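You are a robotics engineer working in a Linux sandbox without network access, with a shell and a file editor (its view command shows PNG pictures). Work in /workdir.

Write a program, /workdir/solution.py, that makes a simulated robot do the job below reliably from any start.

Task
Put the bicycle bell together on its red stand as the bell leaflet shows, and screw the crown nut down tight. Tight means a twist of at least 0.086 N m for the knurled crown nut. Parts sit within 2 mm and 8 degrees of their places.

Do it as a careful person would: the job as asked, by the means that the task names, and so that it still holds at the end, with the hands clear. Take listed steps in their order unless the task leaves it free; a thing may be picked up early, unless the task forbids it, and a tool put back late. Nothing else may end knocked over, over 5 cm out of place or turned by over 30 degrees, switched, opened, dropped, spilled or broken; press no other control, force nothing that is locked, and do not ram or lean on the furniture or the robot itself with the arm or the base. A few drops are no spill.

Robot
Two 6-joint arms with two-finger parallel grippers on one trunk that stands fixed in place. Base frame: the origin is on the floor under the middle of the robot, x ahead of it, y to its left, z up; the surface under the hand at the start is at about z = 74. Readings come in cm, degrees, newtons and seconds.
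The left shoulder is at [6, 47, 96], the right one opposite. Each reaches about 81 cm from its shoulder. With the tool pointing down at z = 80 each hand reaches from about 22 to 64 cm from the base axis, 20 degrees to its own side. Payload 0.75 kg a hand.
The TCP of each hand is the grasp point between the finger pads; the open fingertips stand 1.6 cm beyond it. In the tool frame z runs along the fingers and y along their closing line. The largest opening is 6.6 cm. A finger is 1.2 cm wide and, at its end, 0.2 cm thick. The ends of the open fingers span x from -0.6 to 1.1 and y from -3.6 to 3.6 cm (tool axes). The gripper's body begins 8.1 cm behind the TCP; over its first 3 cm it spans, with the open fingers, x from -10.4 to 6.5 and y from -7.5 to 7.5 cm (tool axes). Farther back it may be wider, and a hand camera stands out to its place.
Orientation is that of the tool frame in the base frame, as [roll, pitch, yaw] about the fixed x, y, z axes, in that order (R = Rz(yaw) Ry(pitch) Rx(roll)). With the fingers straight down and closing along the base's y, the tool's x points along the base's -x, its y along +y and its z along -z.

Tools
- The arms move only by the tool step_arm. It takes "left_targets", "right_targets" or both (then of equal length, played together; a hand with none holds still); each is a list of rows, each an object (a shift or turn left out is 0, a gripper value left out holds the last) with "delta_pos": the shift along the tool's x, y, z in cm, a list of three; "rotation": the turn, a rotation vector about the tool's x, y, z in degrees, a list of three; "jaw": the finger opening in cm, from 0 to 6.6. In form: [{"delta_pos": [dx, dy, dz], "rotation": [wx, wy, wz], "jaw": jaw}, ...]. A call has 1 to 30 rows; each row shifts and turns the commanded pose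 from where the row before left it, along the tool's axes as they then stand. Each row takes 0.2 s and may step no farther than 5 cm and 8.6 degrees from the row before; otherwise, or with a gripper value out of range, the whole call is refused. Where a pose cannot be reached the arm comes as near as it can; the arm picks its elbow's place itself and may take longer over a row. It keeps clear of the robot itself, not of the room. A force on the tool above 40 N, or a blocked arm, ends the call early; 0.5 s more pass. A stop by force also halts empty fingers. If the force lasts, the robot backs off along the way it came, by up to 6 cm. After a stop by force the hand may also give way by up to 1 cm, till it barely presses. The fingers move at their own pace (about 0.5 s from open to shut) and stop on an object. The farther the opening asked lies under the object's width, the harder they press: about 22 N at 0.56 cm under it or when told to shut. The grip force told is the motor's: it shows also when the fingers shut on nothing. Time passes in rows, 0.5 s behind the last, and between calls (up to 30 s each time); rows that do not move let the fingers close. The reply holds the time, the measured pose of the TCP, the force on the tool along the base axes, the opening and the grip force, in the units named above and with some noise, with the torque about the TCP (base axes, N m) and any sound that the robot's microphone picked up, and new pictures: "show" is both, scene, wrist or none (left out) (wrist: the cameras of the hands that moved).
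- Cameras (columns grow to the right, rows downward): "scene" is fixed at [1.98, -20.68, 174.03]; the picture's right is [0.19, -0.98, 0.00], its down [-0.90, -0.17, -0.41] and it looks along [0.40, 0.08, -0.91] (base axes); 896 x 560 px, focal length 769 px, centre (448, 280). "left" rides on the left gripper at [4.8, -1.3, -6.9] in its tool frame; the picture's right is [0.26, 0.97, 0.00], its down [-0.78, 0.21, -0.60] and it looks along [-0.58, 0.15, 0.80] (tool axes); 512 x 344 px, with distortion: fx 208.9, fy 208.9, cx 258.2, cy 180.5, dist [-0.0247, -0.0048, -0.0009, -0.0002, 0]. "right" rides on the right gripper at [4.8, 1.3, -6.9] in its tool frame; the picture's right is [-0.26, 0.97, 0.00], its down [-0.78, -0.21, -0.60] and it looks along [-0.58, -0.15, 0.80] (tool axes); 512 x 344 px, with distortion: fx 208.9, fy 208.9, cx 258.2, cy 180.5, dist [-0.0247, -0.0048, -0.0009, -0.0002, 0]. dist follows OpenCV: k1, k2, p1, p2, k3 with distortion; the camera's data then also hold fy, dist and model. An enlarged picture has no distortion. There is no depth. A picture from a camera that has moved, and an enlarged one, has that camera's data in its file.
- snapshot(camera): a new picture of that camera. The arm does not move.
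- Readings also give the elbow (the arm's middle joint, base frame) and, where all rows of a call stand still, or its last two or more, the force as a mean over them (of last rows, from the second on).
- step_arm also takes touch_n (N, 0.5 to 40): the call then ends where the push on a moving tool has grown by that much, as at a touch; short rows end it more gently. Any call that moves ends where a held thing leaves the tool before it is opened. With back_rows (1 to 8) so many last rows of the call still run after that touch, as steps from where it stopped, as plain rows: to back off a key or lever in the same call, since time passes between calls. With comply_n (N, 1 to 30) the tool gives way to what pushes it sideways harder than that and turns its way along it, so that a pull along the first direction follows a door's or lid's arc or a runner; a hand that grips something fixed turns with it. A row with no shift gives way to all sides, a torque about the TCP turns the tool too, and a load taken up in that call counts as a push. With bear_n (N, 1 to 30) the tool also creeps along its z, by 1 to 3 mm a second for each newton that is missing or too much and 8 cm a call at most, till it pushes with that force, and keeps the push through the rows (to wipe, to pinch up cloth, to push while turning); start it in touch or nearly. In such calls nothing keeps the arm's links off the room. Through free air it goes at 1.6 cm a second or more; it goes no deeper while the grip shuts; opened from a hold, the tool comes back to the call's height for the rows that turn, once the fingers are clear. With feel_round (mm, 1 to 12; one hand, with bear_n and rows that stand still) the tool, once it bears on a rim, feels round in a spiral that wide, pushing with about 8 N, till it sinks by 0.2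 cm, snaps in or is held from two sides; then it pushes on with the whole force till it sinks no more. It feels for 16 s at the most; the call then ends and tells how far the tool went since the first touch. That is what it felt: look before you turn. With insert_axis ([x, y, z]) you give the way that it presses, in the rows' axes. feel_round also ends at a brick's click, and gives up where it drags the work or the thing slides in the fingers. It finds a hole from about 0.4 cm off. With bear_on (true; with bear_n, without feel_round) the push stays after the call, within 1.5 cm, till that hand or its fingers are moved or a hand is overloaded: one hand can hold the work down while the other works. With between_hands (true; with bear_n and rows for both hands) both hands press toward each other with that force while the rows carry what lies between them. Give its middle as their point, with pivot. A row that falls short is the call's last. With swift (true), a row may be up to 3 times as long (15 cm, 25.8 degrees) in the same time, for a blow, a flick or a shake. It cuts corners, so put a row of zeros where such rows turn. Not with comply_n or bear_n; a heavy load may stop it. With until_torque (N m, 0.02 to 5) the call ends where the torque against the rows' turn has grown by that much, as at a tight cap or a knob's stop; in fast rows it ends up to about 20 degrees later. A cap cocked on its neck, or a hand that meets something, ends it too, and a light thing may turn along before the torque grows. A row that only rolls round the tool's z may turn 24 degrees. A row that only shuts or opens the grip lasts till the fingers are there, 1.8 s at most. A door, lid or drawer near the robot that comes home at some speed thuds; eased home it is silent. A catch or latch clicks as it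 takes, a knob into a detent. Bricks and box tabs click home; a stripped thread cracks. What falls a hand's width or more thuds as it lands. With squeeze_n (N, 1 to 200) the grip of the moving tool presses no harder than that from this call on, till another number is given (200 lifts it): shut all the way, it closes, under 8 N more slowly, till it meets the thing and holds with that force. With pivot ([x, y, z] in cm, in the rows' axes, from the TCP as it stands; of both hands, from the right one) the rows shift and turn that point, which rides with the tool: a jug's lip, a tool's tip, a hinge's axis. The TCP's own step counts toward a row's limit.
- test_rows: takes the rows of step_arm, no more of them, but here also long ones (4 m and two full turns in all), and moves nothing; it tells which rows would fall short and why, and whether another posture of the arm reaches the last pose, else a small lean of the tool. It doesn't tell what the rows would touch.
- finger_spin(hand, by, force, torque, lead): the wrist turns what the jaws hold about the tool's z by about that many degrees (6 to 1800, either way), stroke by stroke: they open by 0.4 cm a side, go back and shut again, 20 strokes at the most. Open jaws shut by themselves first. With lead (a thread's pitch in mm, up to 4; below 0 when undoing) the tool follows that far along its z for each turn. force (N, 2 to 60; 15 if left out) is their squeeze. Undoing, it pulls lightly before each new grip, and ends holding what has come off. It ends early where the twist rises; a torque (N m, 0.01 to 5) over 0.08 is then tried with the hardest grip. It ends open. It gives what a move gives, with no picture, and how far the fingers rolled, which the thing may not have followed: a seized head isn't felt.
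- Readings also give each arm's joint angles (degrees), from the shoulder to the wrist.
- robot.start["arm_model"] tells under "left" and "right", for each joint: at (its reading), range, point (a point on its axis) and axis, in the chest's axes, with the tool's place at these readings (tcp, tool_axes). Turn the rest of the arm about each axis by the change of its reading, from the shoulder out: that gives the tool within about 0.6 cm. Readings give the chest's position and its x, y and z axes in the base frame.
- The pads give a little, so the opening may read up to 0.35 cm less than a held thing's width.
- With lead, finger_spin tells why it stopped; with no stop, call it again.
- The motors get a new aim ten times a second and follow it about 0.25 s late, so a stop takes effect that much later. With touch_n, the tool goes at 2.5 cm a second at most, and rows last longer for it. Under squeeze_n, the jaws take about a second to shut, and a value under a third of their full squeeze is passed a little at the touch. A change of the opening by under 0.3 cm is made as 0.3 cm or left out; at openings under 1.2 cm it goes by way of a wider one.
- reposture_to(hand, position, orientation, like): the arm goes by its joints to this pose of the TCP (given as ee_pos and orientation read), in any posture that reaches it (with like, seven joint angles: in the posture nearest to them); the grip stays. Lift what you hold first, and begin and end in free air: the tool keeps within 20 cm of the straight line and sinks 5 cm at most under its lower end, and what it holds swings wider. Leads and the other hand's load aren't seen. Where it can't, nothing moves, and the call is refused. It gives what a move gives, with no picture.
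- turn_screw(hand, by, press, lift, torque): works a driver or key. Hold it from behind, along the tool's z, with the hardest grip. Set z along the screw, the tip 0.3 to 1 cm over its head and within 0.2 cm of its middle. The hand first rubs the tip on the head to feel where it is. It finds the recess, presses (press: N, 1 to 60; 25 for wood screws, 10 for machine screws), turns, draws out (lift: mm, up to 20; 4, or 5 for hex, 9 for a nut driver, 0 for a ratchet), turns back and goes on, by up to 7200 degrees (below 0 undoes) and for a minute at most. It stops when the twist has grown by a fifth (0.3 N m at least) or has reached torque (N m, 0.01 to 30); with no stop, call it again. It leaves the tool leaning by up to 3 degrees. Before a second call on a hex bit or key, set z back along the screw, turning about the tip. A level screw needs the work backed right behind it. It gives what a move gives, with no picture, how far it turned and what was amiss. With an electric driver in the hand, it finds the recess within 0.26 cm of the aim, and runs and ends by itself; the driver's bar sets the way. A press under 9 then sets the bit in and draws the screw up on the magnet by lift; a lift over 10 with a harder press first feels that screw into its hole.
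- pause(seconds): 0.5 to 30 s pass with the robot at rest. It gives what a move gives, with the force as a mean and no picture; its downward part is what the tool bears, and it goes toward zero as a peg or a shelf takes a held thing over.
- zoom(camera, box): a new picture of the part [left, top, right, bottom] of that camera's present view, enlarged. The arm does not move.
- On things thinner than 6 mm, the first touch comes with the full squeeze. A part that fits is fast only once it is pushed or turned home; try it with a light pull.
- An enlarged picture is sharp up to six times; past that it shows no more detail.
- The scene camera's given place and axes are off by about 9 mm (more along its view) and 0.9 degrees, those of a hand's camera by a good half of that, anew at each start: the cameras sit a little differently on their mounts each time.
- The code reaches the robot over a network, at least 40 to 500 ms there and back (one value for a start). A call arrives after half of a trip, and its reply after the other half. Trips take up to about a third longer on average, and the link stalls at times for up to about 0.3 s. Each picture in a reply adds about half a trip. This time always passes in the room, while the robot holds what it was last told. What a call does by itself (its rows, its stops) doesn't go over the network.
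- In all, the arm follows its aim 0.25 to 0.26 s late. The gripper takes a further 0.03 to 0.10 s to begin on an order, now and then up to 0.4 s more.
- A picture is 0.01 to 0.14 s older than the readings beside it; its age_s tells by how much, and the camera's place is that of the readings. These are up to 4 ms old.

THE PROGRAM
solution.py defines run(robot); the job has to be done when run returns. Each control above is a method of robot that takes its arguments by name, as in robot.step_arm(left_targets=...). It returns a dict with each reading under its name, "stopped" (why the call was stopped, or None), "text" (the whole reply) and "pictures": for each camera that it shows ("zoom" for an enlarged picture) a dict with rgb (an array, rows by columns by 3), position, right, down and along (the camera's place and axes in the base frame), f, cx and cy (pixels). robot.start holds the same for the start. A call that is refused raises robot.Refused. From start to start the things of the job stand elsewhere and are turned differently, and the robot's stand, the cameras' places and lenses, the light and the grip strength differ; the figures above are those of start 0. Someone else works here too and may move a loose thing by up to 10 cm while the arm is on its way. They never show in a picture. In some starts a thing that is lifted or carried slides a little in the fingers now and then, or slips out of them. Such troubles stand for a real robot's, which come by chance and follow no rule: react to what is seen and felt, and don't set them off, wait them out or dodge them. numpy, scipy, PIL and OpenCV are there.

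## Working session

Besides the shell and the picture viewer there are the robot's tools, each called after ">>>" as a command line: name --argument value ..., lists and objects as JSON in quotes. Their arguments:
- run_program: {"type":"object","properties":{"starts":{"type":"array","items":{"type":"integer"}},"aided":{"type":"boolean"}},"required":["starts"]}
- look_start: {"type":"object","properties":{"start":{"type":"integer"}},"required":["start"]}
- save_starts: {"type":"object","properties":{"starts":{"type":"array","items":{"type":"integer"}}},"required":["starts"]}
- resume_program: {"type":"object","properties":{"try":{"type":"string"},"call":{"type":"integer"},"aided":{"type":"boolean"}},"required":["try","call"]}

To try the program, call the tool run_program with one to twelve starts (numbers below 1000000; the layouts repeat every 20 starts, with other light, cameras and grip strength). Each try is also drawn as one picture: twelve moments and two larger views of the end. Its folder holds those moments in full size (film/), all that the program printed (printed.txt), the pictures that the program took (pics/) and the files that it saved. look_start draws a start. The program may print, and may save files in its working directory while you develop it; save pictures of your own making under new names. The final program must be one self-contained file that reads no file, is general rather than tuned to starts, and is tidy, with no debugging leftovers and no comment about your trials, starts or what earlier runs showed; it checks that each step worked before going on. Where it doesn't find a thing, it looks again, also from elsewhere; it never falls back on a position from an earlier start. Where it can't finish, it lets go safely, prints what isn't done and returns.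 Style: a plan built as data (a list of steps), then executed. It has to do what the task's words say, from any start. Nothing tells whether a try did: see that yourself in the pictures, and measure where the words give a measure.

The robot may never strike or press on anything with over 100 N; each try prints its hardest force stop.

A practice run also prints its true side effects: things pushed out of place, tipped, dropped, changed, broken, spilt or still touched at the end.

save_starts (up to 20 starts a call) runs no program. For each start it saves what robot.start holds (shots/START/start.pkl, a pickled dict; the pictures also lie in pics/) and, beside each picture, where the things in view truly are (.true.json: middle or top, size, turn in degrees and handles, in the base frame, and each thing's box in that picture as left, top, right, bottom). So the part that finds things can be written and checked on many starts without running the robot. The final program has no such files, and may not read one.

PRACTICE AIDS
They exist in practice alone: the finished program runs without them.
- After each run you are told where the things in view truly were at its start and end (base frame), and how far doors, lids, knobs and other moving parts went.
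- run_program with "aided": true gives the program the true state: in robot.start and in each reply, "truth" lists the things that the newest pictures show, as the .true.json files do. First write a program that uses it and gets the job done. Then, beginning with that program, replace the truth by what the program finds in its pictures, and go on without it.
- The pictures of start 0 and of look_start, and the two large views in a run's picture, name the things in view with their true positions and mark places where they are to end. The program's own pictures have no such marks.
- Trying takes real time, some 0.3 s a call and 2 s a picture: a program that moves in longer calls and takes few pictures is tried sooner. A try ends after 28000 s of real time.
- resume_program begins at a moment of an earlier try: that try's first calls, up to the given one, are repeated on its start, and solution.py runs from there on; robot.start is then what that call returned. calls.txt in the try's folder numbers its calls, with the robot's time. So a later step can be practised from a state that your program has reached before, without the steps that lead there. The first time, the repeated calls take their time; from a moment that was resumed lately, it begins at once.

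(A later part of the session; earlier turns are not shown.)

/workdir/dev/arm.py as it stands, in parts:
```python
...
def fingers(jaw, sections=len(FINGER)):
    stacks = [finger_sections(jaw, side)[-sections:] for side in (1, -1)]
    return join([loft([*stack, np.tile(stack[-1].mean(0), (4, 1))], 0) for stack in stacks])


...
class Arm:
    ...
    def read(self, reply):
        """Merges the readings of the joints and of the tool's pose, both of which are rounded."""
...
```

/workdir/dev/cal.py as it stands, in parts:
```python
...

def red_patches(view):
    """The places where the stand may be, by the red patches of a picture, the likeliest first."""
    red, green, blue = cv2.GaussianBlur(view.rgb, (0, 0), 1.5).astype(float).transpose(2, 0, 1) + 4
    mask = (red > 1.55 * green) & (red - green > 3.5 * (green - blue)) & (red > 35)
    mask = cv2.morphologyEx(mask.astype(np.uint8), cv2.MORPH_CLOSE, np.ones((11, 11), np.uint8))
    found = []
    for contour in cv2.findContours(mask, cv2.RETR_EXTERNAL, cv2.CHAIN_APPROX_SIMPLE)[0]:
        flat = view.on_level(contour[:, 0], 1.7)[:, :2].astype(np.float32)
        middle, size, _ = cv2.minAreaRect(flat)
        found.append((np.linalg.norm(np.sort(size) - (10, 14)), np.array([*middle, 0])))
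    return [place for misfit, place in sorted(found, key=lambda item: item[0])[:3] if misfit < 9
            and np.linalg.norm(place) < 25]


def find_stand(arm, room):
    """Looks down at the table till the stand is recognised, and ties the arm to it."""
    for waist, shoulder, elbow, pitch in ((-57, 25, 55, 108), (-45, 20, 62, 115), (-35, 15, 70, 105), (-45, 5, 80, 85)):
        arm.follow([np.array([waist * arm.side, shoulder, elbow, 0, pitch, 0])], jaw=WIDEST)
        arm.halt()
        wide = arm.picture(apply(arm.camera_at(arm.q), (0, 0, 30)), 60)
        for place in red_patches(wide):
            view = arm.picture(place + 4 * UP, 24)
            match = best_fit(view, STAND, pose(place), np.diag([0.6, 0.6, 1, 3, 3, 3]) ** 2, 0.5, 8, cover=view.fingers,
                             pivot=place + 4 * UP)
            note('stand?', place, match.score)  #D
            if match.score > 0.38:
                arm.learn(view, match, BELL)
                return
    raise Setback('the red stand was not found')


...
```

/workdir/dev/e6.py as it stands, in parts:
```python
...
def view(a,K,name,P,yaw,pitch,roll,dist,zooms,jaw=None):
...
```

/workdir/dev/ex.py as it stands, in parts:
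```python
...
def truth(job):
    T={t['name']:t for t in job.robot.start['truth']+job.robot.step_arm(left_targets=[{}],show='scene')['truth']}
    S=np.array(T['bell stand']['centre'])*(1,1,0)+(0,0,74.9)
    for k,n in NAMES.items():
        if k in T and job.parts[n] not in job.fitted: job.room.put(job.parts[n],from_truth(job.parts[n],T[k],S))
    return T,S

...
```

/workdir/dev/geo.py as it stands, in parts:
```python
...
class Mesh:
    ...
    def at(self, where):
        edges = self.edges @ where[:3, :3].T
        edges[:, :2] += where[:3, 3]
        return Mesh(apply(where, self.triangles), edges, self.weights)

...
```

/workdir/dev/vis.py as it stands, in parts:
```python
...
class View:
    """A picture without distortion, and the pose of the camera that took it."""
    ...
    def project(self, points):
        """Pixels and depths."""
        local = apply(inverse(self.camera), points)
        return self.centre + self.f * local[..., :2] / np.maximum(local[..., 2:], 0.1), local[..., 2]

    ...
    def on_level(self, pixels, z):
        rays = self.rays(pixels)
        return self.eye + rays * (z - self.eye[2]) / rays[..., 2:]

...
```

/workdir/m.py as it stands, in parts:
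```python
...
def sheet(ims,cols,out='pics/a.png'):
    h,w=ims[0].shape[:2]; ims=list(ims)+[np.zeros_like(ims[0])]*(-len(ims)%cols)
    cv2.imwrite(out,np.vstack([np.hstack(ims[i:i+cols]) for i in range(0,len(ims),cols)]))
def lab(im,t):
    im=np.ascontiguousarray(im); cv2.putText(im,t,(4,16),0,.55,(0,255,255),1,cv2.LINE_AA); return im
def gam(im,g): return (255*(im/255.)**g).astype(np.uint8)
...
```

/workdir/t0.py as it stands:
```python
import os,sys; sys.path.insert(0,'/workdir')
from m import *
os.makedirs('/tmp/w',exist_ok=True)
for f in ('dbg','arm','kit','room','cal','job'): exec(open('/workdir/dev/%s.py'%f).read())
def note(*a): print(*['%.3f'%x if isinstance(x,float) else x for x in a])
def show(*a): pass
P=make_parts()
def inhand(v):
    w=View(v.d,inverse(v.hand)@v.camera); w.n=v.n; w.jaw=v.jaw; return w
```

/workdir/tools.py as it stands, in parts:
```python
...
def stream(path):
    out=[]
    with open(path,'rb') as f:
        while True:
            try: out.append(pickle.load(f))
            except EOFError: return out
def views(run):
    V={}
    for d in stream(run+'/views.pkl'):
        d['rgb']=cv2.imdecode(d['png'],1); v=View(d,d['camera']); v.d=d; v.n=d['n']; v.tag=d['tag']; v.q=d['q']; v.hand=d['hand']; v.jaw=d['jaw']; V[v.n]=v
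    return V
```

>>> run_program --starts '[202,207,209,210,211,214,215,216,217,219]' --aided true

```text
start 202: the program ran to its end; ended at 326 s after 201 calls; force stops 0; side effects: none; picture: runs/028_start202/film.png
truly, at the start (base frame, cm): thumb lever middle [47.8, -31.8, 75.3], turned 126.0 degrees; return spring middle [52.2, -23.5, 75.2], turned -10.0 degrees; white gear middle [35.5, 7.5, 75.9], turned -90.0 degrees; brass pinion middle [35.5, 15.0, 76.0], turned -90.0 degrees; green rotor middle [43.5, 8.5, 76.2], turned -90.0 degrees; striker ring middle [43.8, 16.0, 75.9], turned -90.0 degrees; striker ring middle [50.6, 16.0, 75.9], turned -90.0 degrees; chrome dome middle [31.5, -28.1, 75.9], turned -7.0 degrees; knurled crown nut middle [47.6, 6.4, 75.5], turned 13.0 degrees; bell stand middle [44.0, -4.0, 79.7], turned -90.0 degrees; bell board middle [43.0, -4.0, 75.1], turned -90.0 degrees
truly, at the end (base frame, cm): thumb lever middle [47.8, -31.8, 75.3], turned 126.0 degrees; return spring middle [52.2, -23.5, 75.2], turned -10.0 degrees; white gear middle [35.5, 7.5, 75.9], turned -90.0 degrees; brass pinion middle [35.5, 15.0, 76.0], turned -90.0 degrees; green rotor middle [43.5, 8.5, 76.2], turned -90.0 degrees; striker ring middle [43.8, 16.0, 75.9], turned -90.0 degrees; striker ring middle [50.6, 16.0, 75.9], turned -90.0 degrees; chrome dome middle [31.5, -28.1, 75.9], turned -7.0 degrees; knurled crown nut middle [47.6, 6.4, 75.5], turned 13.0 degrees; bell stand middle [44.0, -4.0, 79.7], turned -90.0 degrees; bell board middle [43.0, -4.0, 75.1], turned -90.0 degrees; orange t-shirt middle [73.7, 1.5, 76.6], its own corners (two of the hem, then the upper outer ends) [[71.4, 7.0, 74.6], [76.1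, 4.5, 74.2], [70.3, 0.6, 74.1], [88.3, 1.7, 74.7]], the middle of its top edge [77.5, -2.4, 74.2], 20% lying open; folded orange t-shirt middle [72.5, 24.2, 77.1], turned -89.0 degrees; folded orange t-shirt middle [73.0, 24.8, 75.0], turned -91.0 degrees; bell leaflet middle [70.0, -31.5, 87.3], turned -90.0 degrees

start 207: the program crashed; ended at 30 s after 19 calls; force stops 0; side effects: none; picture: runs/028_start207/film.png
truly, at the start (base frame, cm): thumb lever middle [42.9, -19.5, 75.6], turned 160.0 degrees; return spring middle [51.6, 1.8, 74.9], turned -164.0 degrees; white gear middle [30.5, 17.5, 75.9], turned -90.0 degrees; brass pinion middle [30.5, 25.0, 76.0], turned -90.0 degrees; green rotor middle [38.5, 18.5, 76.2], turned -90.0 degrees; striker ring middle [38.8, 26.0, 75.9], turned -90.0 degrees; striker ring middle [45.6, 26.0, 75.9], turned -90.0 degrees; chrome dome middle [46.0, -7.4, 76.0], turned 126.0 degrees; knurled crown nut middle [49.8, -15.1, 75.5], turned -171.0 degrees; bell stand middle [39.0, 6.0, 79.7], turned -90.0 degrees; bell board middle [38.0, 6.0, 75.1], turned -90.0 degrees; bell leaflet middle [65.0, -21.5, 87.3], turned -90.0 degrees; cage nut middle [49.0, -46.5, 76.1], turned -90.0 degrees; orange t-shirt middle [68.7, 11.5, 76.6], its own corners (two of the hem, then the upper outer ends) [[66.4, 17.0, 74.6], [71.1, 14.5, 74.2], [65.3, 10.6, 74.1], [83.3, 11.7, 74.7]], the middle of its top edge [72.5, 7.6, 74.2], 20% lying open; folded orange t-shirt middle [67.5, 34.2, 77.1], turned -89.0 degrees
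truly, at the end (base frame, cm): thumb lever middle [42.9, -19.5, 75.6], turned 160.0 degrees; return spring middle [51.6, 1.8, 74.9], turned -164.0 degrees; white gear middle [30.5, 17.5, 75.9], turned -90.0 degrees; brass pinion middle [30.5, 25.0, 76.0], turned -90.0 degrees; green rotor middle [38.5, 18.5, 76.2], turned -90.0 degrees; striker ring middle [38.8, 26.0, 75.9], turned -90.0 degrees; striker ring middle [45.6, 26.0, 75.9], turned -90.0 degrees; chrome dome middle [46.0, -7.4, 76.0], turned 126.0 degrees; knurled crown nut middle [49.8, -15.1, 75.5], turned -171.0 degrees; bell stand middle [39.0, 6.0, 79.7], turned -90.0 degrees; cage nut middle [49.0, -46.5, 76.1], turned -90.0 degrees; cage nut middle [49.0, -53.0, 76.1], turned -90.0 degrees; bell board middle [38.0, 6.0, 75.1], turned -90.0 degrees; worn pulley middle [50.0, -60.5, 76.1], turned -90.0 degrees; dust shield middle [55.5, -46.5, 75.9], turned -90.0 degrees; dust shield middle [55.5, -53.0, 75.9], turned -90.0 degrees
Traceback (most recent call last):
  File "solution.py", line 1240, in run
    _LOG['tag']='cal'; job.use(a); calibrate(a,job.room); note(a.errors); find_fingertips(a,job.room)
                                   ~~~~~~~~~^^^^^^^^^^^^
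  File "solution.py", line 978, in calibrate
    find_stand(arm, room)
    ~~~~~~~~~~^^^^^^^^^^^
  File "solution.py", line 968, in find_stand
    raise Setback('the red stand was not found')
<run_path>.Setback: the red stand was not found

start 209: the program ran to its end; ended at 231 s after 184 calls; force stops 0; side effects: none; picture: runs/028_start209/film.png
truly, at the start (base frame, cm): thumb lever middle [41.9, 15.3, 75.6], turned 164.0 degrees; return spring middle [29.2, -6.6, 74.3], turned 100.0 degrees; white gear middle [35.5, 7.5, 75.9], turned -90.0 degrees; brass pinion middle [35.5, 15.0, 76.0], turned -90.0 degrees; green rotor middle [43.5, 8.5, 76.2], turned -90.0 degrees; striker ring middle [43.8, 16.0, 75.9], turned -90.0 degrees; striker ring middle [50.6, 16.0, 75.9], turned -90.0 degrees; chrome dome middle [44.3, -16.4, 76.0], turned -107.0 degrees; knurled crown nut middle [28.8, -13.2, 74.6], turned 167.0 degrees; bell stand middle [44.0, -4.0, 79.7], turned -90.0 degrees; bell board middle [43.0, -4.0, 75.1], turned -90.0 degrees; folded orange t-shirt middle [72.5, 24.2, 77.1], turned -89.0 degrees; folded orange t-shirt middle [73.0, 24.8, 75.0], turned -91.0 degrees
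truly, at the end (base frame, cm): thumb lever middle [41.9, 15.3, 75.6], turned 164.0 degrees; return spring middle [29.2, -6.6, 74.3], turned 100.0 degrees; white gear middle [35.5, 7.5, 75.9], turned -90.0 degrees; brass pinion middle [35.5, 15.0, 76.0], turned -90.0 degrees; green rotor middle [43.5, 8.5, 76.2], turned -90.0 degrees; striker ring middle [43.8, 16.0, 75.9], turned -90.0 degrees; striker ring middle [50.6, 16.0, 75.9], turned -90.0 degrees; chrome dome middle [44.3, -16.4, 76.0], turned -107.0 degrees; knurled crown nut middle [28.8, -13.2, 74.6], turned 167.0 degrees; bell stand middle [44.0, -4.0, 79.7], turned -90.0 degrees; bell board middle [43.0, -4.0, 75.1], turned -90.0 degrees; bell leaflet middle [70.0, -31.5, 87.3], turned -90.0 degrees

start 210: the program ran to its end; ended at 260 s after 199 calls; force stops 0; side effects: none; picture: runs/028_start210/film.png
truly, at the start (base frame, cm): thumb lever middle [41.2, -15.7, 75.6], turned -110.0 degrees; return spring middle [31.0, -6.1, 75.2], turned 13.0 degrees; white gear middle [35.5, 7.5, 75.9], turned -90.0 degrees; brass pinion middle [35.5, 15.0, 76.0], turned -90.0 degrees; green rotor middle [43.5, 8.5, 76.2], turned -90.0 degrees; striker ring middle [43.8, 16.0, 75.9], turned -90.0 degrees; striker ring middle [50.6, 16.0, 75.9], turned -90.0 degrees; chrome dome middle [31.7, -34.1, 75.1], turned -58.0 degrees; knurled crown nut middle [35.9, -19.0, 76.4], turned -169.0 degrees; bell stand middle [44.0, -4.0, 79.7], turned -90.0 degrees; bell board middle [43.0, -4.0, 75.1], turned -90.0 degrees
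truly, at the end (base frame, cm): thumb lever middle [41.2, -15.7, 75.6], turned -110.0 degrees; return spring middle [31.0, -6.1, 75.2], turned 13.0 degrees; white gear middle [35.5, 7.5, 75.9], turned -90.0 degrees; brass pinion middle [35.5, 15.0, 76.0], turned -90.0 degrees; green rotor middle [43.5, 8.5, 76.2], turned -90.0 degrees; striker ring middle [43.8, 16.0, 75.9], turned -90.0 degrees; striker ring middle [50.6, 16.0, 75.9], turned -90.0 degrees; chrome dome middle [31.7, -34.1, 75.1], turned -58.0 degrees; knurled crown nut middle [35.9, -19.0, 76.4], turned -169.0 degrees; bell stand middle [44.0, -4.0, 79.7], turned -90.0 degrees; bell board middle [43.0, -4.0, 75.1], turned -90.0 degrees; bell leaflet middle [70.0, -31.5, 87.3], turned -90.0 degrees; cage nut middle [54.0, -56.5, 76.1], turned -90.0 degrees; dust shield middle [60.5, -56.5, 75.9], turned -90.0 degrees

start 211: the program ran to its end; ended at 253 s after 197 calls; force stops 0; side effects: none; picture: runs/028_start211/film.png
truly, at the start (base frame, cm): thumb lever middle [52.1, 10.3, 75.6], turned -127.0 degrees; return spring middle [44.3, -29.9, 75.2], turned 75.0 degrees; white gear middle [35.5, 7.5, 75.9], turned -90.0 degrees; brass pinion middle [35.5, 15.0, 76.0], turned -90.0 degrees; green rotor middle [43.5, 8.5, 76.2], turned -90.0 degrees; striker ring middle [43.8, 16.0, 75.9], turned -90.0 degrees; striker ring middle [50.6, 16.0, 75.9], turned -90.0 degrees; chrome dome middle [51.2, -16.2, 76.0], turned 28.0 degrees; knurled crown nut middle [31.8, -2.5, 75.5], turned 26.0 degrees; bell stand middle [44.0, -4.0, 79.7], turned -90.0 degrees; bell board middle [43.0, -4.0, 75.1], turned -90.0 degrees; folded orange t-shirt middle [72.5, 24.2, 77.1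], turned -89.0 degrees; folded orange t-shirt middle [73.0, 24.8, 75.0], turned -91.0 degrees; orange t-shirt middle [73.7, 1.5, 76.6], its own corners (two of the hem, then the upper outer ends) [[71.4, 7.0, 74.6], [76.1, 4.5, 74.2], [70.3, 0.6, 74.1], [88.3, 1.7, 74.7]], the middle of its top edge [77.5, -2.4, 74.2], 20% lying open
truly, at the end (base frame, cm): thumb lever middle [52.1, 10.3, 75.6], turned -127.0 degrees; return spring middle [44.3, -29.9, 75.2], turned 75.0 degrees; white gear middle [35.5, 7.5, 75.9], turned -90.0 degrees; brass pinion middle [35.5, 15.0, 76.0], turned -90.0 degrees; green rotor middle [43.5, 8.5, 76.2], turned -90.0 degrees; striker ring middle [43.8, 16.0, 75.9], turned -90.0 degrees; striker ring middle [50.6, 16.0, 75.9], turned -90.0 degrees; chrome dome middle [51.2, -16.2, 76.0], turned 28.0 degrees; knurled crown nut middle [31.8, -2.5, 75.5], turned 26.0 degrees; bell stand middle [44.0, -4.0, 79.7], turned -90.0 degrees; bell board middle [43.0, -4.0, 75.1], turned -90.0 degrees; orange t-shirt middle [73.7, 1.5, 76.6], its own corners (two of the hem, then the upper outer ends) [[71.4, 7.0, 74.6], [76.1, 4.5, 74.2], [70.3, 0.6, 74.1], [88.3, 1.7, 74.7]], the middle of its top edge [77.5, -2.4, 74.2], 20% lying open

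start 214: the program ran to its end; ended at 267 s after 193 calls; force stops 0; side effects: none; picture: runs/028_start214/film.png
truly, at the start (base frame, cm): thumb lever middle [29.9, -3.8, 75.6], turned 77.0 degrees; return spring middle [35.7, -37.2, 74.3], turned -97.0 degrees; white gear middle [30.5, 2.5, 75.9], turned -90.0 degrees; brass pinion middle [30.5, 10.0, 76.0], turned -90.0 degrees; green rotor middle [38.5, 3.5, 76.2], turned -90.0 degrees; striker ring middle [38.8, 11.0, 75.9], turned -90.0 degrees; striker ring middle [45.6, 11.0, 75.9], turned -90.0 degrees; chrome dome middle [45.0, -34.3, 76.0], turned -135.0 degrees; knurled crown nut middle [52.7, -12.0, 74.8], turned -85.0 degrees; bell stand middle [39.0, -9.0, 79.7], turned -90.0 degrees; bell board middle [38.0, -9.0, 75.1], turned -90.0 degrees
truly, at the end (base frame, cm): thumb lever middle [29.9, -3.8, 75.6], turned 77.0 degrees; return spring middle [35.7, -37.2, 74.3], turned -97.0 degrees; white gear middle [30.5, 2.5, 75.9], turned -90.0 degrees; brass pinion middle [30.5, 10.0, 76.0], turned -90.0 degrees; green rotor middle [38.5, 3.5, 76.2], turned -90.0 degrees; striker ring middle [38.8, 11.0, 75.9], turned -90.0 degrees; striker ring middle [45.6, 11.0, 75.9], turned -90.0 degrees; chrome dome middle [45.0, -34.3, 76.0], turned -135.0 degrees; knurled crown nut middle [52.7, -12.0, 74.8], turned -85.0 degrees; bell stand middle [39.0, -9.0, 79.7], turned -90.0 degrees; bell board middle [38.0, -9.0, 75.1], turned -90.0 degrees; orange t-shirt middle [68.7, -3.5, 76.6], its own corners (two of the hem, then the upper outer ends) [[66.4, 2.0, 74.6], [71.1, -0.5, 74.2], [65.3, -4.4, 74.1], [83.3, -3.3, 74.7]], the middle of its top edge [72.5, -7.4, 74.2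], 20% lying open; bell leaflet middle [65.0, -36.5, 87.3], turned -90.0 degrees; folded orange t-shirt middle [67.5, 19.2, 77.1], turned -89.0 degrees; folded orange t-shirt middle [68.0, 19.8, 75.0], turned -91.0 degrees

start 215: the program ran to its end; ended at 281 s after 210 calls; force stops 0; side effects: none; picture: runs/028_start215/film.png
truly, at the start (base frame, cm): thumb lever middle [49.3, 13.0, 75.6], turned -156.0 degrees; return spring middle [32.1, -20.3, 75.2], turned -13.0 degrees; white gear middle [35.5, 7.5, 75.9], turned -90.0 degrees; brass pinion middle [35.5, 15.0, 76.0], turned -90.0 degrees; green rotor middle [43.5, 8.5, 76.2], turned -90.0 degrees; striker ring middle [43.8, 16.0, 75.9], turned -90.0 degrees; striker ring middle [50.6, 16.0, 75.9], turned -90.0 degrees; chrome dome middle [56.3, 2.8, 75.9], turned 71.0 degrees; knurled crown nut middle [50.6, -17.0, 75.5], turned -35.0 degrees; bell stand middle [44.0, -4.0, 79.7], turned -90.0 degrees; bell board middle [43.0, -4.0, 75.1], turned -90.0 degrees; bell leaflet middle [70.0, -31.5, 87.3], turned -90.0 degrees
truly, at the end (base frame, cm): thumb lever middle [49.3, 13.0, 75.6], turned -156.0 degrees; return spring middle [32.1, -20.3, 75.2], turned -13.0 degrees; white gear middle [35.5, 7.5, 75.9], turned -90.0 degrees; brass pinion middle [35.5, 15.0, 76.0], turned -90.0 degrees; green rotor middle [43.5, 8.5, 76.2], turned -90.0 degrees; striker ring middle [43.8, 16.0, 75.9], turned -90.0 degrees; striker ring middle [50.6, 16.0, 75.9], turned -90.0 degrees; chrome dome middle [56.3, 2.8, 75.9], turned 71.0 degrees; knurled crown nut middle [50.6, -17.0, 75.5], turned -35.0 degrees; bell stand middle [44.0, -4.0, 79.7], turned -90.0 degrees; bell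 board middle [43.0, -4.0, 75.1], turned -90.0 degrees; bell leaflet middle [70.0, -31.5, 87.3], turned -90.0 degrees; orange t-shirt middle [73.7, 1.5, 76.6], its own corners (two of the hem, then the upper outer ends) [[71.4, 7.0, 74.6], [76.1, 4.5, 74.2], [70.3, 0.6, 74.1], [88.3, 1.7, 74.7]], the middle of its top edge [77.5, -2.4, 74.2], 20% lying open; cage nut middle [54.0, -56.5, 76.1], turned -90.0 degrees; dust shield middle [60.5, -56.5, 75.9], turned -90.0 degrees; dust shield middle [67.0, -56.5, 75.9], turned -90.0 degrees

start 216: the program ran to its end; ended at 267 s after 206 calls; force stops 0; side effects: none; picture: runs/028_start216/film.png
truly, at the start (base frame, cm): thumb lever middle [43.5, -25.6, 75.5], turned -2.0 degrees; return spring middle [52.3, -26.1, 74.3], turned -144.0 degrees; white gear middle [40.5, 12.5, 75.9], turned -90.0 degrees; brass pinion middle [40.5, 20.0, 76.0], turned -90.0 degrees; green rotor middle [48.5, 13.5, 76.2], turned -90.0 degrees; striker ring middle [48.8, 21.0, 75.9], turned -90.0 degrees; striker ring middle [55.6, 21.0, 75.9], turned -90.0 degrees; chrome dome middle [36.1, 6.0, 76.0], turned -169.0 degrees; knurled crown nut middle [36.8, -16.9, 75.5], turned -153.0 degrees; bell stand middle [49.0, 1.0, 79.7], turned -90.0 degrees; bell board middle [48.0, 1.0, 75.1], turned -90.0 degrees
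truly, at the end (base frame, cm): thumb lever middle [43.5, -25.6, 75.5], turned -2.0 degrees; return spring middle [52.3, -26.1, 74.3], turned -144.0 degrees; white gear middle [40.5, 12.5, 75.9], turned -90.0 degrees; green rotor middle [48.5, 13.5, 76.2], turned -90.0 degrees; striker ring middle [48.8, 21.0, 75.9], turned -90.0 degrees; striker ring middle [55.6, 21.0, 75.9], turned -90.0 degrees; chrome dome middle [36.1, 6.0, 76.0], turned -169.0 degrees; knurled crown nut middle [36.8, -16.9, 75.5], turned -153.0 degrees; bell stand middle [49.0, 1.0, 79.7], turned -90.0 degrees; bell board middle [48.0, 1.0, 75.1], turned -90.0 degrees; bell leaflet middle [75.0, -26.5, 87.3], turned -90.0 degrees

start 217: the program ran to its end; ended at 250 s after 196 calls; force stops 0; side effects: none; picture: runs/028_start217/film.png
truly, at the start (base frame, cm): thumb lever middle [47.0, -18.3, 74.5], turned 36.0 degrees; return spring middle [37.7, 1.1, 75.2], turned -159.0 degrees; white gear middle [35.5, 22.5, 75.9], turned -90.0 degrees; brass pinion middle [35.5, 30.0, 76.0], turned -90.0 degrees; green rotor middle [43.5, 23.5, 76.2], turned -90.0 degrees; striker ring middle [43.8, 31.0, 75.9], turned -90.0 degrees; striker ring middle [50.6, 31.0, 75.9], turned -90.0 degrees; chrome dome middle [33.1, 7.4, 76.0], turned -59.0 degrees; knurled crown nut middle [52.5, 11.4, 75.5], turned -52.0 degrees; bell stand middle [44.0, 11.0, 79.7], turned -90.0 degrees; bell board middle [43.0, 11.0, 75.1], turned -90.0 degrees; folded orange t-shirt middle [72.4, 39.2, 77.1], turned -89.0 degrees; folded orange t-shirt middle [73.0, 39.9, 75.0], turned -91.0 degrees; bell leaflet middle [70.0, -16.5, 87.3], turned -90.0 degrees; orange t-shirt middle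 [73.7, 16.6, 76.6], its own corners (two of the hem, then the upper outer ends) [[71.4, 22.1, 74.6], [76.1, 19.5, 74.2], [70.3, 15.6, 74.1], [88.3, 16.7, 74.7]], the middle of its top edge [77.5, 12.6, 74.2], 20% lying open
truly, at the end (base frame, cm): thumb lever middle [47.0, -18.3, 74.5], turned 36.0 degrees; return spring middle [37.7, 1.1, 75.2], turned -159.0 degrees; white gear middle [35.5, 22.5, 75.9], turned -90.0 degrees; brass pinion middle [35.5, 30.0, 76.0], turned -90.0 degrees; green rotor middle [43.5, 23.5, 76.2], turned -90.0 degrees; striker ring middle [43.8, 31.0, 75.9], turned -90.0 degrees; striker ring middle [50.6, 31.0, 75.9], turned -90.0 degrees; chrome dome middle [33.1, 7.4, 76.0], turned -59.0 degrees; knurled crown nut middle [52.5, 11.4, 75.5], turned -52.0 degrees; bell stand middle [44.0, 11.0, 79.7], turned -90.0 degrees; bell board middle [43.0, 11.0, 75.1], turned -90.0 degrees; orange t-shirt middle [73.7, 16.6, 76.6], its own corners (two of the hem, then the upper outer ends) [[71.4, 22.1, 74.6], [76.1, 19.5, 74.2], [70.3, 15.6, 74.1], [88.3, 16.7, 74.7]], the middle of its top edge [77.5, 12.6, 74.2], 20% lying open; folded orange t-shirt middle [72.4, 39.2, 77.1], turned -89.0 degrees; bell leaflet middle [70.0, -16.5, 87.3], turned -90.0 degrees; folded orange t-shirt middle [73.0, 39.9, 75.0], turned -91.0 degrees; cage nut middle [54.0, -48.0, 76.1], turned -90.0 degrees

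start 219: the program ran to its end; ended at 274 s after 213 calls; force stops 0; side effects: none; picture: runs/028_start219/film.png
truly, at the start (base frame, cm): thumb lever middle [29.5, -4.8, 75.5], turned 165.0 degrees; return spring middle [53.8, -6.6, 75.2], turned -67.0 degrees; white gear middle [35.5, 7.5, 75.9], turned -90.0 degrees; brass pinion middle [35.5, 15.0, 76.0], turned -90.0 degrees; green rotor middle [43.5, 8.5, 76.2], turned -90.0 degrees; striker ring middle [43.8, 16.0, 75.9], turned -90.0 degrees; striker ring middle [50.6, 16.0, 75.9], turned -90.0 degrees; chrome dome middle [41.3, -21.7, 76.0], turned -127.0 degrees; knurled crown nut middle [53.9, -16.0, 75.5], turned 94.0 degrees; bell stand middle [44.0, -4.0, 79.7], turned -90.0 degrees; bell board middle [43.0, -4.0, 75.1], turned -90.0 degrees
truly, at the end (base frame, cm): thumb lever middle [29.5, -4.8, 75.5], turned 165.0 degrees; return spring middle [53.8, -6.6, 75.2], turned -67.0 degrees; white gear middle [35.5, 7.5, 75.9], turned -90.0 degrees; brass pinion middle [35.5, 15.0, 76.0], turned -90.0 degrees; green rotor middle [43.5, 8.5, 76.2], turned -90.0 degrees; striker ring middle [43.8, 16.0, 75.9], turned -90.0 degrees; striker ring middle [50.6, 16.0, 75.9], turned -90.0 degrees; chrome dome middle [41.3, -21.7, 76.0], turned -127.0 degrees; knurled crown nut middle [53.9, -16.0, 75.5], turned 94.0 degrees; bell leaflet middle [70.0, -31.5, 87.3], turned -90.0 degrees; bell stand middle [44.0, -4.0, 79.7], turned -90.0 degrees; bell board middle [43.0, -4.0, 75.1], turned -90.0 degrees; orange t-shirt middle [73.7, 1.6, 76.6], its own corners (two of the hem, then the upper outer ends) [[71.4, 7.1, 74.6], [76.1, 4.5, 74.2], [70.3, 0.6, 74.1], [88.3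, 1.7, 74.7]], the middle of its top edge [77.5, -2.4, 74.2], 20% lying open; cage nut middle [54.0, -56.5, 76.1], turned -90.0 degrees; dust shield middle [60.5, -56.5, 75.9], turned -90.0 degrees; dust shield middle [67.0, -56.5, 75.9], turned -90.0 degrees
```

```bash
cd /workdir && cat runs/028_start207/log.txt; for s in 202 209 210 211 214 215 216 217 219; do echo $s $(grep "stand?" runs/028_start$s/log.txt | awk '{print $NF}') '|' $(grep learn runs/028_start$s/log.txt | awk '{print $5}') '|' $(grep fingers runs/028_start$s/log.txt | sed 's/.*\] \[//'); done; python3 - <<'E'
from t0 import *
V=views('runs/028_start207'); sheet([lab(v.rgb[:,:,::-1].copy(),str(n)) for n,v in V.items()][:6],3)
E
```

```text
202 0.502 0.503 | 0.502 0.520 0.547 0.508 0.653 0.590 0.457 0.597 0.567 0.627 0.503 0.559 0.536 0.521 0.634 0.653 0.517 0.706 0.514 0.477 | 0.92 0.752 0.782 0.842] 0.951 0.805 0.836 0.907]
209 0.503 0.533 | 0.503 0.460 0.520 0.570 0.638 0.714 0.436 0.585 0.539 0.615 0.533 0.569 0.577 0.512 0.704 0.627 0.558 0.732 0.604 0.645 | 0.948 0.826 0.84 0.918] 0.921 0.768 0.777 0.897]
210 0.479 0.549 | 0.479 0.552 0.492 0.484 0.693 0.581 0.463 0.579 0.531 0.638 0.549 0.561 0.543 0.540 0.638 0.695 0.520 0.585 0.464 0.611 | 0.927 0.867 0.876 0.91 ] 0.833 0.909 0.92 0.817]
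211 0.480 0.517 | 0.480 0.525 0.513 0.476 0.624 0.688 0.443 0.577 0.519 0.631 0.517 0.557 0.546 0.446 0.688 0.675 0.526 0.706 0.511 0.592 | 0.94 0.866 0.871 0.914] 0.973 0.893 0.899 0.952]
214 0.580 0.605 | 0.580 0.578 0.546 0.463 0.645 0.618 0.483 0.619 0.533 0.587 0.605 0.568 0.546 0.511 0.622 0.657 0.537 0.704 0.528 0.547 | 0.922 0.78 0.815 0.857] 0.966 0.877 0.887 0.931]
215 0.525 0.584 | 0.525 0.548 0.549 0.515 0.602 0.597 0.463 0.563 0.527 0.590 0.584 0.580 0.560 0.522 0.586 0.660 0.557 0.707 0.485 0.554 | 0.937 0.854 0.859 0.926] 0.961 0.872 0.886 0.93 ]
216 0.497 0.579 | 0.497 0.592 0.581 0.603 0.692 0.712 0.495 0.598 0.552 0.649 0.579 0.594 0.575 0.523 0.741 0.628 0.604 0.674 0.563 0.697 | 0.953 0.837 0.852 0.929] 0.968 0.819 0.84 0.913]
217 0.553 0.620 | 0.553 0.597 0.590 0.577 0.682 0.713 0.570 0.694 0.577 0.629 0.620 0.562 0.571 0.693 0.519 0.670 | 0.931 0.875 0.885 0.911] 0.952 0.716 0.733 0.905]
219 0.502 0.517 | 0.502 0.584 0.589 0.581 0.700 0.723 0.484 0.605 0.574 0.634 0.517 0.588 0.525 0.485 0.664 0.642 0.546 0.588 0.460 0.597 | 0.969 0.895 0.925 0.893] 0.966 0.695 0.742 0.873]cat: runs/028_start207/log.txt: No such file or directory
```

View /workdir/pics/a.png

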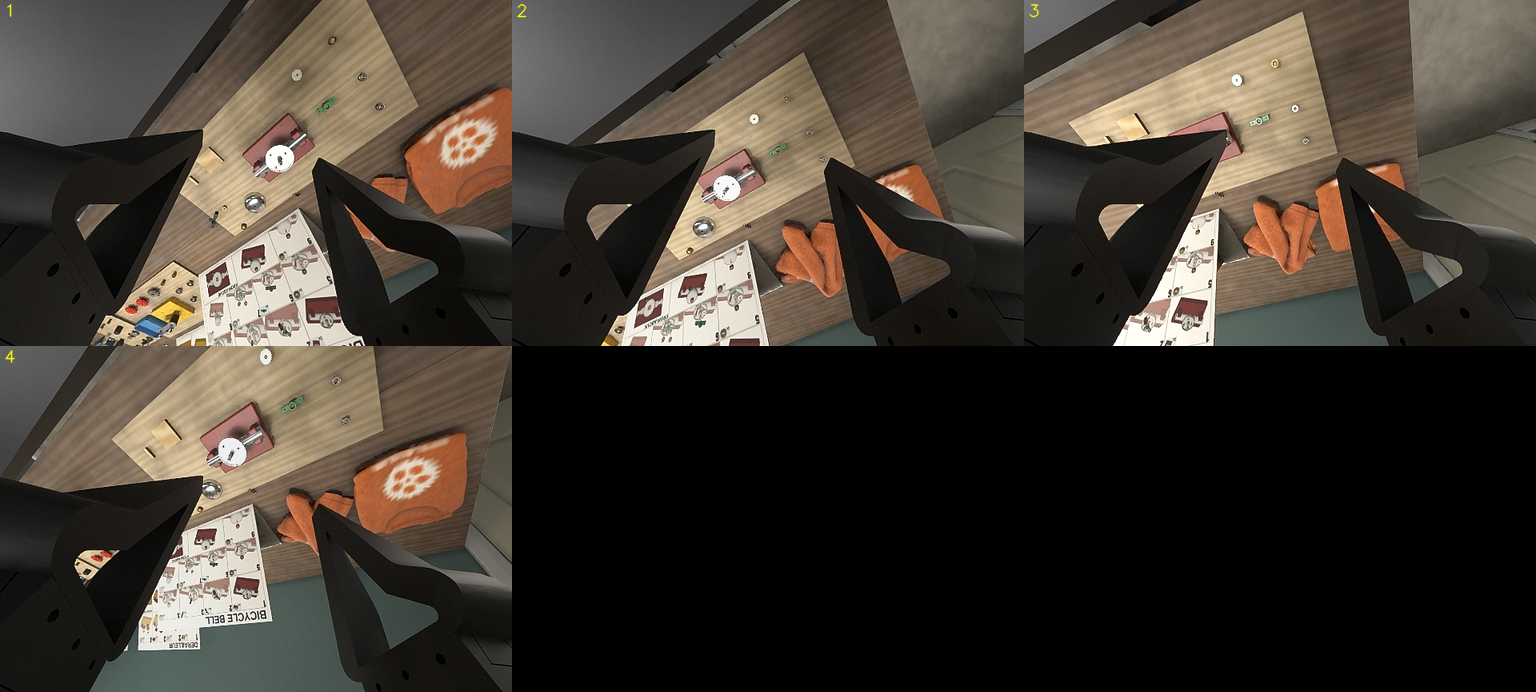

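```bash
cd /workdir && export OMP_NUM_THREADS=1 OPENBLAS_NUM_THREADS=1 && python3 - <<'E'
s=open('dev/cal.py').read()
a=s.index('def red_patches'); b=s.index('def find_stand')
s=s[:a]+'''def red_patches(view):
    """The places where the stand may be, by the red patches of a picture, the likeliest first."""
    red, green, blue = cv2.GaussianBlur(view.rgb, (0, 0), 1.5).astype(float).transpose(2, 0, 1)
    redness = np.minimum(red - 3 * green + 2 * blue, red - green) / (red + green + blue + 30)
    found = []
    for level in (0.02, 0.04, 0.07, 0.11, 0.16):
        mask = cv2.morphologyEx((redness > level).astype(np.uint8), cv2.MORPH_CLOSE, np.ones((11, 11), np.uint8))
        for contour in cv2.findContours(mask, cv2.RETR_EXTERNAL, cv2.CHAIN_APPROX_SIMPLE)[0]:
            middle, size, _ = cv2.minAreaRect(view.on_level(contour[:, 0], 1.7)[:, :2].astype(np.float32))
            found.append((np.linalg.norm(np.sort(size) - (9.5, 13.5)), np.array([*middle, 0])))
    places = []
    for misfit, place in sorted(found, key=lambda item: item[0]):
        if misfit < 7 and np.linalg.norm(place) < 25 and all(np.linalg.norm(place - other) > 1.5 for other in places):
            places.append(place)
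    return places[:3]


'''+s[b:]
open('dev/cal.py','w').write(s)
from t0 import *
for run in sorted(glob.glob('runs/01[79]*')+glob.glob('runs/028*')):
    D=[d for d in stream(run+'/views.pkl') if d['f']<260]
    for d in D[:4]:
        d['rgb']=cv2.imdecode(d['png'],1); v=View(d,d['camera']); print(run[5:],d['arm'],[p[:2].round(1).tolist() for p in red_patches(v)],end=' ; ')
    print()
E
```

```text
017_start1 left [[-1.2, 0.5]] ; 017_start1 right [[-0.4, 2.1], [-2.2, 1.8]] ; 
017_start14 left [[-4.8, -9.7]] ; 017_start14 left [[-3.2, -7.1], [-1.6, -5.4]] ; 017_start14 left [] ; 017_start14 left [[-4.6, -9.7]] ; 
017_start17 left [[2.5, 12.1]] ; 017_start17 right [[-2.1, 13.5], [-3.8, 13.2]] ; 
017_start8 left [[-2.8, 8.3]] ; 017_start8 right [[-1.7, 6.2], [-3.4, 5.6]] ; 
019_start1 left [[-1.2, 0.5]] ; 019_start1 right [[-0.5, 2.1], [-2.3, 1.8]] ; 
019_start11 left [[-2.6, -6.9]] ; 019_start11 right [[-2.1, -4.6], [18.1, 11.6]] ; 
019_start13 left [[-3.9, 1.2]] ; 019_start13 right [[-6.1, 0.0], [-8.1, -0.2]] ; 
019_start3 left [[-5.7, 5.5]] ; 019_start3 right [[-7.2, 6.4], [12.1, -19.3]] ; 
028_start202 left [[2.4, -3.3]] ; 028_start202 right [[-1.2, -2.5], [-2.9, -2.4]] ; 
028_start207 left [[-3.3, 7.0]] ; 028_start207 left [[-3.6, 7.7], [14.8, -17.6]] ; 028_start207 left [[-3.8, 8.9], [-7.4, 9.4]] ; 028_start207 left [[-3.4, 7.2]] ; 
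028_start209 left [[-1.7, -7.1], [-3.4, -6.8]] ; 028_start209 right [[-1.0, -4.5], [-2.5, -4.3]] ; 
028_start210 left [[-1.4, -4.7]] ; 028_start210 right [[-0.2, -5.9], [-1.8, -6.1]] ; 
028_start211 left [[-2.5, -6.3], [-4.3, -5.8]] ; 028_start211 right [[-2.2, -4.4], [-3.9, -4.4]] ; 
028_start214 left [[-4.4, -9.7]] ; 028_start214 right [[-4.8, -11.9], [-6.5, -11.8]] ; 
028_start215 left [[1.0, -4.0], [-0.7, -4.1]] ; 028_start215 right [[-0.6, -3.2], [-2.1, -3.1]] ; 
028_start216 left [[6.4, -0.0], [4.7, 0.4]] ; 028_start216 right [[4.0, 0.9], [2.5, 1.0]] ; 
028_start217 left [[1.8, 12.1]] ; 028_start217 right [[-3.1, 12.4]] ; 
028_start219 left [[0.3, -6.3]] ; 028_start219 right [[-1.4, -4.2], [-2.9, -4.3]] ; 
```

```bash
cd /workdir && export OMP_NUM_THREADS=1 OPENBLAS_NUM_THREADS=1 && cat > t2.py <<'E'
from t0 import *
NAMES={'thumb lever':'lever','return spring':'spring','chrome dome':'dome','knurled crown nut':'nut'}
RUNS=[202,209,210,211,214,215,216,217,219]
def load(s):
    T,S=pickle.load(open('runs/028_start%d/truth.pkl'%s,'rb')); V=views('runs/028_start%d'%s)
    for v in V.values(): v.fingers=fingers(v.jaw).at(v.hand)
    cells=[v for v in V.values() if v.tag.startswith('cell')]
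    for v in cells: v.spot=np.array([*map(float,v.tag.split()[1:]),0.])
    return {n:(np.array(T[k]['centre'])-S,T[k]['tilt'],T[k]['yaw']) for k,n in NAMES.items() if k in T},cells,{v.tag[6:]:v for v in V.values() if v.tag.startswith('close')}
E
python3 - <<'E'
from t2 import *
ims=[]
for n in ('spring','lever','nut'):
  for s in RUNS:
    T,cells,close=load(s); p=T[n][0]; v=min(cells,key=lambda v:np.linalg.norm(v.spot-p)); c=v.project(p)[0]
    ims.append(lab(cv2.getRectSubPix(gam(v.rgb[:,:,::-1],.8),(170,170),tuple(map(float,c))),'%d t%d'%(s,T[n][1])))
  for s in RUNS:
    T,cells,close=load(s); ims.append(cv2.resize(gam(close[n].rgb[:,83:429,::-1],.8),(170,170),interpolation=cv2.INTER_AREA))
sheet(ims,9)
E
grep -c overlook runs/028*/log.txt
```

```text
runs/028_start202/log.txt:23
runs/028_start209/log.txt:19
runs/028_start210/log.txt:24
runs/028_start211/log.txt:22
runs/028_start214/log.txt:22
runs/028_start215/log.txt:26
runs/028_start216/log.txt:25
runs/028_start217/log.txt:21
runs/028_start219/log.txt:27
```

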